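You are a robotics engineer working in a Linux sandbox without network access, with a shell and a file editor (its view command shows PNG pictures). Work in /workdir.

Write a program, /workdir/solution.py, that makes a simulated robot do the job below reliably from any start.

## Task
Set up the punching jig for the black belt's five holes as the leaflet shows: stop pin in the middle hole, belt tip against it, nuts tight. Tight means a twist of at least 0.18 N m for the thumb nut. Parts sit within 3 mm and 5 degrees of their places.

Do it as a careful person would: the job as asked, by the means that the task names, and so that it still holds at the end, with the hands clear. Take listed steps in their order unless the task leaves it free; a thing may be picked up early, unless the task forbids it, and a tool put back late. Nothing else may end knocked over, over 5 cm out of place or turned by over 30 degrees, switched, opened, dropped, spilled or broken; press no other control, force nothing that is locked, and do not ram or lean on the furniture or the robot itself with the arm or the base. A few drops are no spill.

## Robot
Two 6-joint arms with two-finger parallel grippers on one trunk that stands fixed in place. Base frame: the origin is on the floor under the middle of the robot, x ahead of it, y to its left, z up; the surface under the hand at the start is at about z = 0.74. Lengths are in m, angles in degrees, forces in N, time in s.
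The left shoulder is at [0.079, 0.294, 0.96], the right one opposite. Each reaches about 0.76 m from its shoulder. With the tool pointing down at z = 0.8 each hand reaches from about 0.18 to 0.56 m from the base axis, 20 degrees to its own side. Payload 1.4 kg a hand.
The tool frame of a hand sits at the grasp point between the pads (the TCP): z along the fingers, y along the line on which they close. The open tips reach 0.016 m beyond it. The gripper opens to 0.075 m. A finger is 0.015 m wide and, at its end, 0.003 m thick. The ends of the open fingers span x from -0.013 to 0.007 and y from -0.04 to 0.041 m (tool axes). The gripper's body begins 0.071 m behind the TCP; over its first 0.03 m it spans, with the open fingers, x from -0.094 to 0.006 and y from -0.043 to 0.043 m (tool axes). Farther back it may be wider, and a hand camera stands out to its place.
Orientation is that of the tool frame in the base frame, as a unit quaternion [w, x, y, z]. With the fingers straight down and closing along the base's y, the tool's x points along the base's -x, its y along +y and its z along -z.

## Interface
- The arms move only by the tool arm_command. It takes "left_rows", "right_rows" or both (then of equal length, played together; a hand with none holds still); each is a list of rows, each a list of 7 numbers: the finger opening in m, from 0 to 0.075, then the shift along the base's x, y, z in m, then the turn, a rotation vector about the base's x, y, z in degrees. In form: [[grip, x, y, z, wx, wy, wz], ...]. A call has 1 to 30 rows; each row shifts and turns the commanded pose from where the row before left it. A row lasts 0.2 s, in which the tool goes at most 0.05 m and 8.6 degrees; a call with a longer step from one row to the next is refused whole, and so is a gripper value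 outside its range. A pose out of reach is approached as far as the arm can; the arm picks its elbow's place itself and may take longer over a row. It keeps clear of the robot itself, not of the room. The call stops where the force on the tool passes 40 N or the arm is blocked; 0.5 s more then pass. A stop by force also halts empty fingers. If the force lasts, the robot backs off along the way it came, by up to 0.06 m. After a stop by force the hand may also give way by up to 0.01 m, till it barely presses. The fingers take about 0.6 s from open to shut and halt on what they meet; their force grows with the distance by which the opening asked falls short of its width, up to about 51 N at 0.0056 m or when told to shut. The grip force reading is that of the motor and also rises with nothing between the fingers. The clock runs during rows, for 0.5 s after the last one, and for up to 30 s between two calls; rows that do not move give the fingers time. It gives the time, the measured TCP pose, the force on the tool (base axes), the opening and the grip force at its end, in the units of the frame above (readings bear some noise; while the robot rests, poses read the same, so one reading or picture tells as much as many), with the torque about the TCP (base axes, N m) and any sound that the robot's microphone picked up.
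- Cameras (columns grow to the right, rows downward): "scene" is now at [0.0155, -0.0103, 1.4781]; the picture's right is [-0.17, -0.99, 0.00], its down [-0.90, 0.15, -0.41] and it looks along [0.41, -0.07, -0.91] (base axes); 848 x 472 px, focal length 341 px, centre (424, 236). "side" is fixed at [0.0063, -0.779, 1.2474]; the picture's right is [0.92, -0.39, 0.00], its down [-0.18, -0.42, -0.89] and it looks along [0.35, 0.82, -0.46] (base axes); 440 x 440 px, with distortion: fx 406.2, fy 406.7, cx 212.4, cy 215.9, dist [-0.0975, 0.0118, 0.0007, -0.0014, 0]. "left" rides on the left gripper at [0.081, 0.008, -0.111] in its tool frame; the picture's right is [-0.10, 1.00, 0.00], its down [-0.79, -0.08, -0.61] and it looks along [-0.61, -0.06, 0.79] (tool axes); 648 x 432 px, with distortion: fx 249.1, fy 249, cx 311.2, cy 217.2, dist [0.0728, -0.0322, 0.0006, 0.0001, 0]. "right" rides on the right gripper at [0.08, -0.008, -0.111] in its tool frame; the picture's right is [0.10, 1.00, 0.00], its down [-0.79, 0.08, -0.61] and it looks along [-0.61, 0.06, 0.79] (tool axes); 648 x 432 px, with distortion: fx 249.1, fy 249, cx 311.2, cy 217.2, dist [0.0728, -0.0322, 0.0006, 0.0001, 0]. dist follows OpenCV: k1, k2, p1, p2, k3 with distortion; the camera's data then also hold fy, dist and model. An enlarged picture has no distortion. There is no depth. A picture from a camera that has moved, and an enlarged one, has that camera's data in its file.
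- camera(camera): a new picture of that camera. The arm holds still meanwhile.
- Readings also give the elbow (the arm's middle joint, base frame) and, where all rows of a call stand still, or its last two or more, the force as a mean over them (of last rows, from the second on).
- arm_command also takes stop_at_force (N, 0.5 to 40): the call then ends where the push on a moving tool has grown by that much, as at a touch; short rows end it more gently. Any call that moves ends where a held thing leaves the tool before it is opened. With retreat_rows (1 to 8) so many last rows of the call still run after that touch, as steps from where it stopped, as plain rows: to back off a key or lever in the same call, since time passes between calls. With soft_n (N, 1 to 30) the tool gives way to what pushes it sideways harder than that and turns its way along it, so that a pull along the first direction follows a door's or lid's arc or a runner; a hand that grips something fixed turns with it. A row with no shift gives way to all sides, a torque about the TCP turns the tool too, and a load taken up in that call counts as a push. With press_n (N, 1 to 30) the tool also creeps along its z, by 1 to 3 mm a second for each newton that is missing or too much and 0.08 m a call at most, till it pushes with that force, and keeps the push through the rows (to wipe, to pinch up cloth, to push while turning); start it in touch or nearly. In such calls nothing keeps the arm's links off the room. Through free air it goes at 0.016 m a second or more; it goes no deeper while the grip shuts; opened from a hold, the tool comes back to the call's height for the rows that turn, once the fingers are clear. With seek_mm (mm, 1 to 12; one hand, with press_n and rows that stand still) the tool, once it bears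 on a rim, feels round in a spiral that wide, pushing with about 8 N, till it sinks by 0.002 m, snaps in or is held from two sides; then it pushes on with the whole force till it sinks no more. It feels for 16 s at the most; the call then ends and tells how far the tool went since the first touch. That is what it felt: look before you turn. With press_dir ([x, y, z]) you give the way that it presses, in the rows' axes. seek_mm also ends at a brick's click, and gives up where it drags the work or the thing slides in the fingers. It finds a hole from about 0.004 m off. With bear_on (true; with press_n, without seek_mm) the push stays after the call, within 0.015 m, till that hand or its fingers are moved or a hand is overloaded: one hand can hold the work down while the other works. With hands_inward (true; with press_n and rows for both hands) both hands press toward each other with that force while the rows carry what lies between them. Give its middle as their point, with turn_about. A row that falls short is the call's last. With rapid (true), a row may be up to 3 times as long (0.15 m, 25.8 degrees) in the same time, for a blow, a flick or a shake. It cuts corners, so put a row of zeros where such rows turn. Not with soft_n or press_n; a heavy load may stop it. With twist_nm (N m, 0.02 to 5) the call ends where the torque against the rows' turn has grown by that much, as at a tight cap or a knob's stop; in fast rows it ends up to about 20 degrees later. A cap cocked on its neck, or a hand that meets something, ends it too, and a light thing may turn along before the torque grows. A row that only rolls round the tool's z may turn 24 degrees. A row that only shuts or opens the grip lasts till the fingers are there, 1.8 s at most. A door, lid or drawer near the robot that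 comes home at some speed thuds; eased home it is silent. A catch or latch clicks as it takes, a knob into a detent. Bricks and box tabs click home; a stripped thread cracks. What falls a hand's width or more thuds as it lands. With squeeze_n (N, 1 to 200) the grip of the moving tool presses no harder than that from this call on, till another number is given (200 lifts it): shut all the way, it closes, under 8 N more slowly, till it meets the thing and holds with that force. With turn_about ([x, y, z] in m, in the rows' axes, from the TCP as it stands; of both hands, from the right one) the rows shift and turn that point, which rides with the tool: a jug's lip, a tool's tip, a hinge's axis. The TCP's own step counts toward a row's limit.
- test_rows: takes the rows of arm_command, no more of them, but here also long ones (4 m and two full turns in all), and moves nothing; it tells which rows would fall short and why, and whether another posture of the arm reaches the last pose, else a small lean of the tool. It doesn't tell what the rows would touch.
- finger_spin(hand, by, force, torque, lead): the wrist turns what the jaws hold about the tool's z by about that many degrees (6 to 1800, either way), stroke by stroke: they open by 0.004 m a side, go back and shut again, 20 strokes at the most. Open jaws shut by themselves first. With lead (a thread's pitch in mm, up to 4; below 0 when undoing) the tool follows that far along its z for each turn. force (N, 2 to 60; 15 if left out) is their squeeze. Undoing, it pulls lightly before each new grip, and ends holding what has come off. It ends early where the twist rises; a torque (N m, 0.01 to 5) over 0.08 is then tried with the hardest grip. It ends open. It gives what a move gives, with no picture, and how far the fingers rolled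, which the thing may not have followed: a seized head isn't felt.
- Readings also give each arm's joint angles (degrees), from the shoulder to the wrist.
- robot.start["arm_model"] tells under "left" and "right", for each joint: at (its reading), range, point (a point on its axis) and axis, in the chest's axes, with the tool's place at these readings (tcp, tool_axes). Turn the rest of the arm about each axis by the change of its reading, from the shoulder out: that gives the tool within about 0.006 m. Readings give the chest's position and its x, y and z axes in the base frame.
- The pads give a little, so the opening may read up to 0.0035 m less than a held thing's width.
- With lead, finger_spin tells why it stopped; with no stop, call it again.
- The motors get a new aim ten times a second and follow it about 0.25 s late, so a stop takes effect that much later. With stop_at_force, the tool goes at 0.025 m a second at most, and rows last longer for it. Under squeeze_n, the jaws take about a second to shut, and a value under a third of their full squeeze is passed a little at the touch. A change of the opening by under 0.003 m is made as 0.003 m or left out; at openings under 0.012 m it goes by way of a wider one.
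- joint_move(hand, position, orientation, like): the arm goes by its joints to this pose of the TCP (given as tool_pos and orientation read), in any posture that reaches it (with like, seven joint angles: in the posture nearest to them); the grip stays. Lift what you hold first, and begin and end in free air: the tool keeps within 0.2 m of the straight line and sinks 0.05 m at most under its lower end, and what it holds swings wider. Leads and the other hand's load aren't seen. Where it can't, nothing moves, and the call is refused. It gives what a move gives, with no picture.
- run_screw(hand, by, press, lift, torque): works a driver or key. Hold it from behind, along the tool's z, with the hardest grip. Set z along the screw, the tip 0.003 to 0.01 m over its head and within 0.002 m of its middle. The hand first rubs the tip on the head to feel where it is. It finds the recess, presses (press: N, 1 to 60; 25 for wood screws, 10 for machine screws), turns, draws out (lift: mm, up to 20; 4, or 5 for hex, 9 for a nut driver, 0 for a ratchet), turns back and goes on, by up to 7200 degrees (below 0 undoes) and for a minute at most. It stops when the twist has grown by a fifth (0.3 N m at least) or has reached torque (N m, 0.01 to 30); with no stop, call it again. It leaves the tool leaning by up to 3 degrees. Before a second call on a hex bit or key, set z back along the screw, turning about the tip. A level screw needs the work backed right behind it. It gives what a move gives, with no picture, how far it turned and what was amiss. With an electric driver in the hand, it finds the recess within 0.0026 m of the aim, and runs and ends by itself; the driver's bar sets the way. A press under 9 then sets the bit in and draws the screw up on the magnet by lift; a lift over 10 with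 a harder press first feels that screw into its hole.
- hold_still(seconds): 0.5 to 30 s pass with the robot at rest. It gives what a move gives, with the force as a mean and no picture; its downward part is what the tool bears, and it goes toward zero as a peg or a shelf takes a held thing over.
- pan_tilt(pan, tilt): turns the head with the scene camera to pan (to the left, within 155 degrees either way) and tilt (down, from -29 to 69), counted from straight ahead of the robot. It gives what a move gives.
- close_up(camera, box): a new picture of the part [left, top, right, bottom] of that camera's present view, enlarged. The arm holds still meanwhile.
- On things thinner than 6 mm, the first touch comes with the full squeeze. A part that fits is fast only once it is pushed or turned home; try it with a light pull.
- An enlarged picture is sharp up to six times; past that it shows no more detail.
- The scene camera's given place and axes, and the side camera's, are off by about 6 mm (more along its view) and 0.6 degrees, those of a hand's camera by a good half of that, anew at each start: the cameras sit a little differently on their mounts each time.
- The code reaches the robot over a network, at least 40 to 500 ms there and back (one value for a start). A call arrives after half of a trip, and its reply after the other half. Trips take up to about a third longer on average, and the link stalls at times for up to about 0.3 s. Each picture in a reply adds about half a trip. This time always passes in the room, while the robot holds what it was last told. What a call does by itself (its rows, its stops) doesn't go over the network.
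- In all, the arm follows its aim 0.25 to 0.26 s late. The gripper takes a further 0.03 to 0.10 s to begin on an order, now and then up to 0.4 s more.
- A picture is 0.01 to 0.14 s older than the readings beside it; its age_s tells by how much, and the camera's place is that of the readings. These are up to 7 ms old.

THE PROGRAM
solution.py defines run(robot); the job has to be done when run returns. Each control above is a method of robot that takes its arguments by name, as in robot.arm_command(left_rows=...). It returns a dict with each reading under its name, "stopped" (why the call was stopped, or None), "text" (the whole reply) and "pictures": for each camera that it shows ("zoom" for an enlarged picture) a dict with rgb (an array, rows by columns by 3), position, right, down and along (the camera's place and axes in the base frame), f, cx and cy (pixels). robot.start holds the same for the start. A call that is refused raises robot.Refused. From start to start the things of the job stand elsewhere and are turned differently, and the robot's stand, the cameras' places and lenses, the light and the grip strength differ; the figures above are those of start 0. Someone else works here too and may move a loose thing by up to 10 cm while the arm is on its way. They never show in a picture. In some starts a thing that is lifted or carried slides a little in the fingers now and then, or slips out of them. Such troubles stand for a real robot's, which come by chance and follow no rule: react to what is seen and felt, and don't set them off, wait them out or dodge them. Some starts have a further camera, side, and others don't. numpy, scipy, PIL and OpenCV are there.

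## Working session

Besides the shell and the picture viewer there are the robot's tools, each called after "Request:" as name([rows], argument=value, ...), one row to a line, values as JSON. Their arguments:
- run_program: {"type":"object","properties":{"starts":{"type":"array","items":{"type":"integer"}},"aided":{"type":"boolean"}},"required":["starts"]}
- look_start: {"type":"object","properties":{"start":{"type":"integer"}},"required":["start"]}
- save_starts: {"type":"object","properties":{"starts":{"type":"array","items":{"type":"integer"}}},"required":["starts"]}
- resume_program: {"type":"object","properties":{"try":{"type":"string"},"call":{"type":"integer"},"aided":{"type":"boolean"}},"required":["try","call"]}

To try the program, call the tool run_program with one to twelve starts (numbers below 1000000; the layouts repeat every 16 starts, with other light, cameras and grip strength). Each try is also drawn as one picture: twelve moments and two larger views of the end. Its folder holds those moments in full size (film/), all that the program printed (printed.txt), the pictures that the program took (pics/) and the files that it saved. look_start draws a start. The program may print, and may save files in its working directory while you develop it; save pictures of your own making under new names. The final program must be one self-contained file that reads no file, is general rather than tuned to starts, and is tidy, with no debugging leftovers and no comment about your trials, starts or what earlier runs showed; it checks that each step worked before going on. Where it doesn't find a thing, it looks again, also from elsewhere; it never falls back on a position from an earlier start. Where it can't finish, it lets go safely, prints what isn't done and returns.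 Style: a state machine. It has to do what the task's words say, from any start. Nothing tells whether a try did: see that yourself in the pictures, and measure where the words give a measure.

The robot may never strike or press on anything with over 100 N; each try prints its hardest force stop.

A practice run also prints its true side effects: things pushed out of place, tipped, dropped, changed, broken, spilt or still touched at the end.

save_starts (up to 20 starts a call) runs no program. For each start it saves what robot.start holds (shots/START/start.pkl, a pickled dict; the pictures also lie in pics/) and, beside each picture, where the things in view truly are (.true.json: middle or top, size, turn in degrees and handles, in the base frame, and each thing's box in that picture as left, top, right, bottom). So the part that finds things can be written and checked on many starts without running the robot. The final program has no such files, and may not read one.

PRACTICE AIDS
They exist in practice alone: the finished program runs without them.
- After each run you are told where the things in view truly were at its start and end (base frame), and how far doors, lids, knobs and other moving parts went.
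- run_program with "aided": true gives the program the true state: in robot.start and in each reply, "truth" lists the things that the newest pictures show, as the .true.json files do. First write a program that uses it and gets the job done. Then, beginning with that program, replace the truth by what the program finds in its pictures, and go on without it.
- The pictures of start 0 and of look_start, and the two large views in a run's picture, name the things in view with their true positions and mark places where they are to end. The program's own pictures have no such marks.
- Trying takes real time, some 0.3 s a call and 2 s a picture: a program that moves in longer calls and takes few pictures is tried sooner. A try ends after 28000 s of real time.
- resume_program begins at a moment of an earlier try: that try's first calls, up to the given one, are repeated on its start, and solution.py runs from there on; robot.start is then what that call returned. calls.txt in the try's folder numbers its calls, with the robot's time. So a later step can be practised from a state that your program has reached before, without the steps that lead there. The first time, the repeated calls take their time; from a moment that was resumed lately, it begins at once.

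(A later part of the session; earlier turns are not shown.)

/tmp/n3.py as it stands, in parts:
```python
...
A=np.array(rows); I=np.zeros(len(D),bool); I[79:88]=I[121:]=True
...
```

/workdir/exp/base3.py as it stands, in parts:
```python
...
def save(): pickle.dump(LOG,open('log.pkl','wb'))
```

View /workdir/runs/058_start251/film.png

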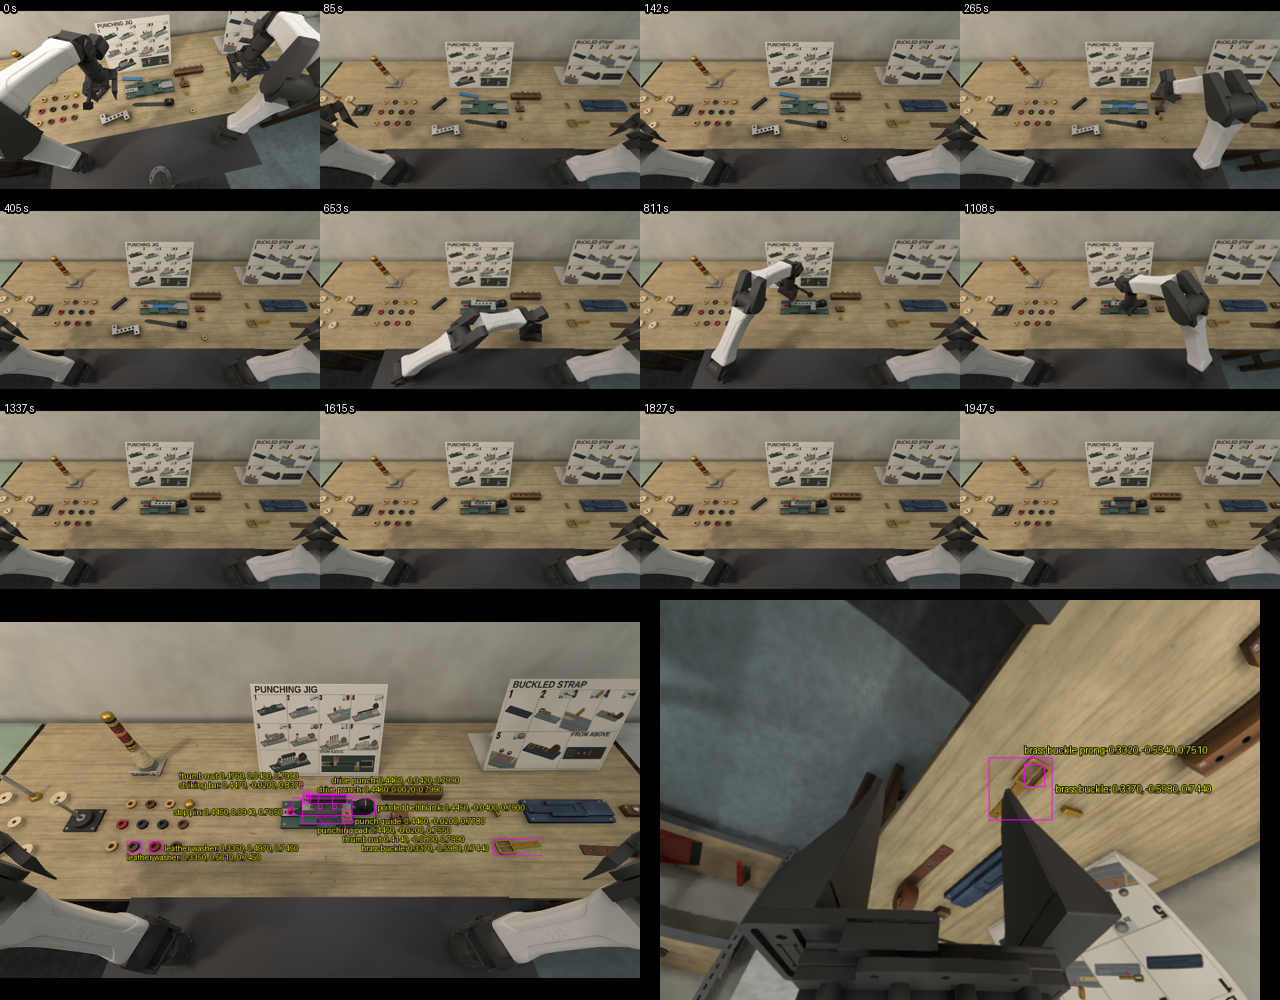

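```bash
cd /workdir && ls runs/058_start251/pics | tail -8; grep -l "not done" runs/058_start*/printed.txt; python - <<'E'
import glob,json,numpy as np
from PIL import Image,ImageDraw
jig={248:(.445,-.02),249:(.445,-.02),250:(.395,-.12),251:(.445,-.02),252:(.445,-.02),253:(.495,-.12),254:(.395,-.02),255:(.495,-.07),256:(.395,-.02),257:(.445,-.02),258:(.395,-.17),259:(.445,-.12)}
M=Image.new('RGB',(1440,1000))
for k,(s,(x,y)) in enumerate(jig.items()):
    best=None
    for f in sorted(glob.glob(f'runs/058_start{s}/pics/*.json'),key=lambda f:int(f.split('/')[-1].split('_')[0]))[-3:]:
        p=json.load(open(f)); im=Image.open(f[:-5]+'.png'); A=np.array([p['right'],p['down'],p['along']])
        P=np.array([[x+a,y+b,z] for a in(-.06,.06) for b in(-.17,.155) for z in (.74,.85)]); l=(P-p['position'])@A.T
        uv=l[:,:2]/l[:,2:]*p['f']+[p['cx'],p['cy']]; lo,hi=uv.min(0),uv.max(0)
        if (lo>=0).all() and (hi<=im.size).all() and (best is None or p['f']>best[0]): best=(p['f'],im.crop((*lo,*hi)))
    c=best[1].convert('RGB').resize((480,250),Image.LANCZOS); ImageDraw.Draw(c).text((4,4),str(s),fill=(255,0,255)); M.paste(c,(k%3*480,k//3*250))
M.save('/tmp/final.png')
E
```

```text
991_scene.json
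991_scene.png
992_zoom.json
992_zoom.png
993_zoom.json
993_zoom.png
999_zoom.json
999_zoom.png
```

View /tmp/final.png

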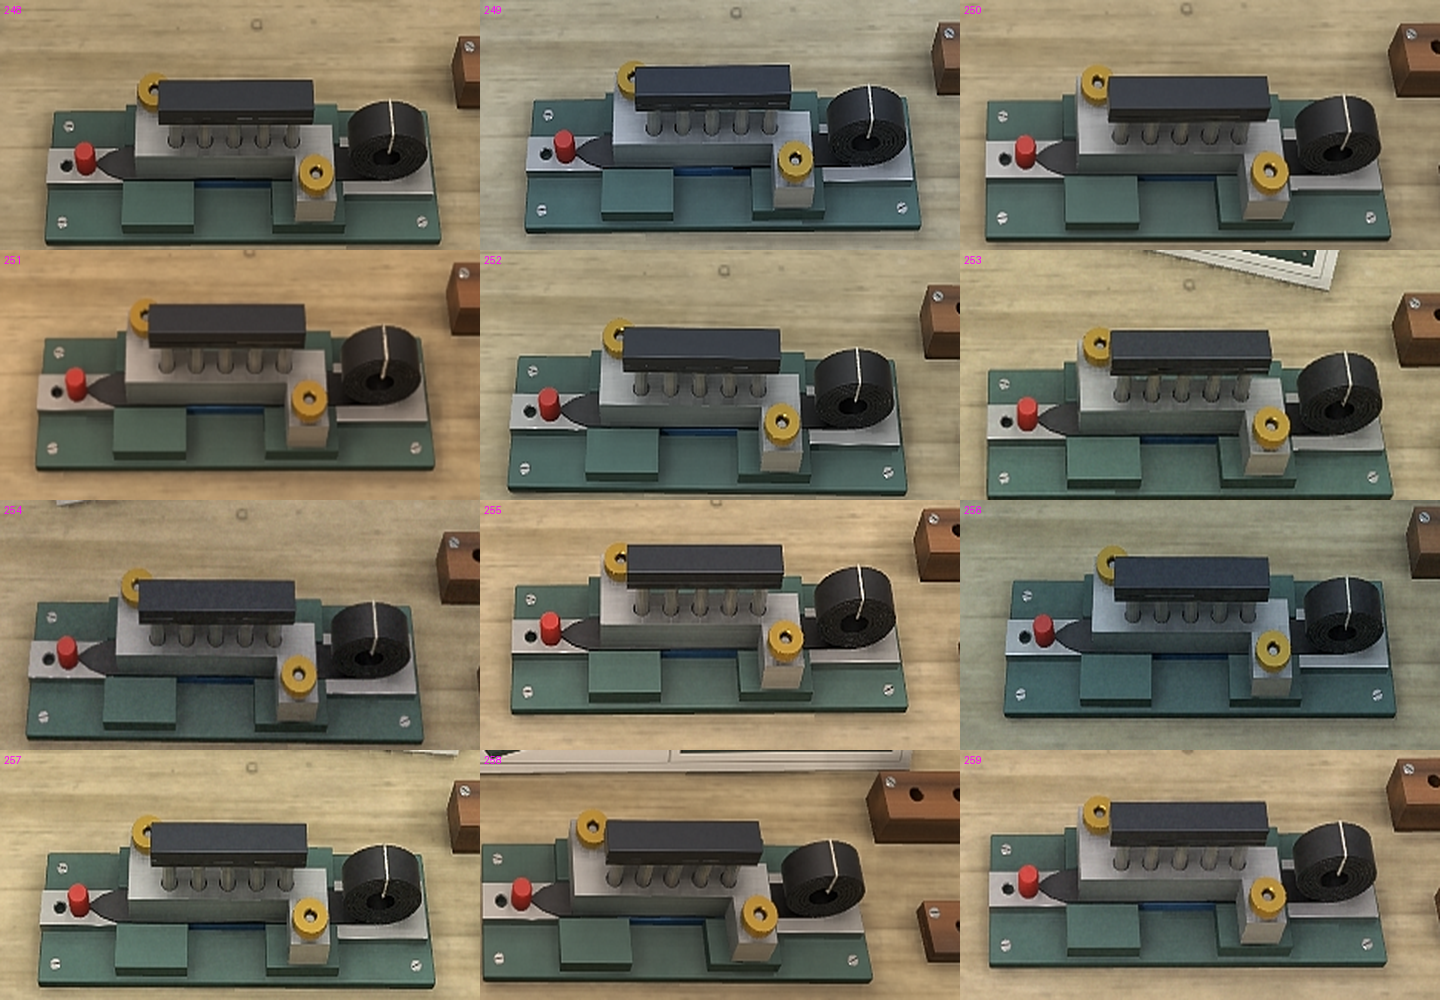

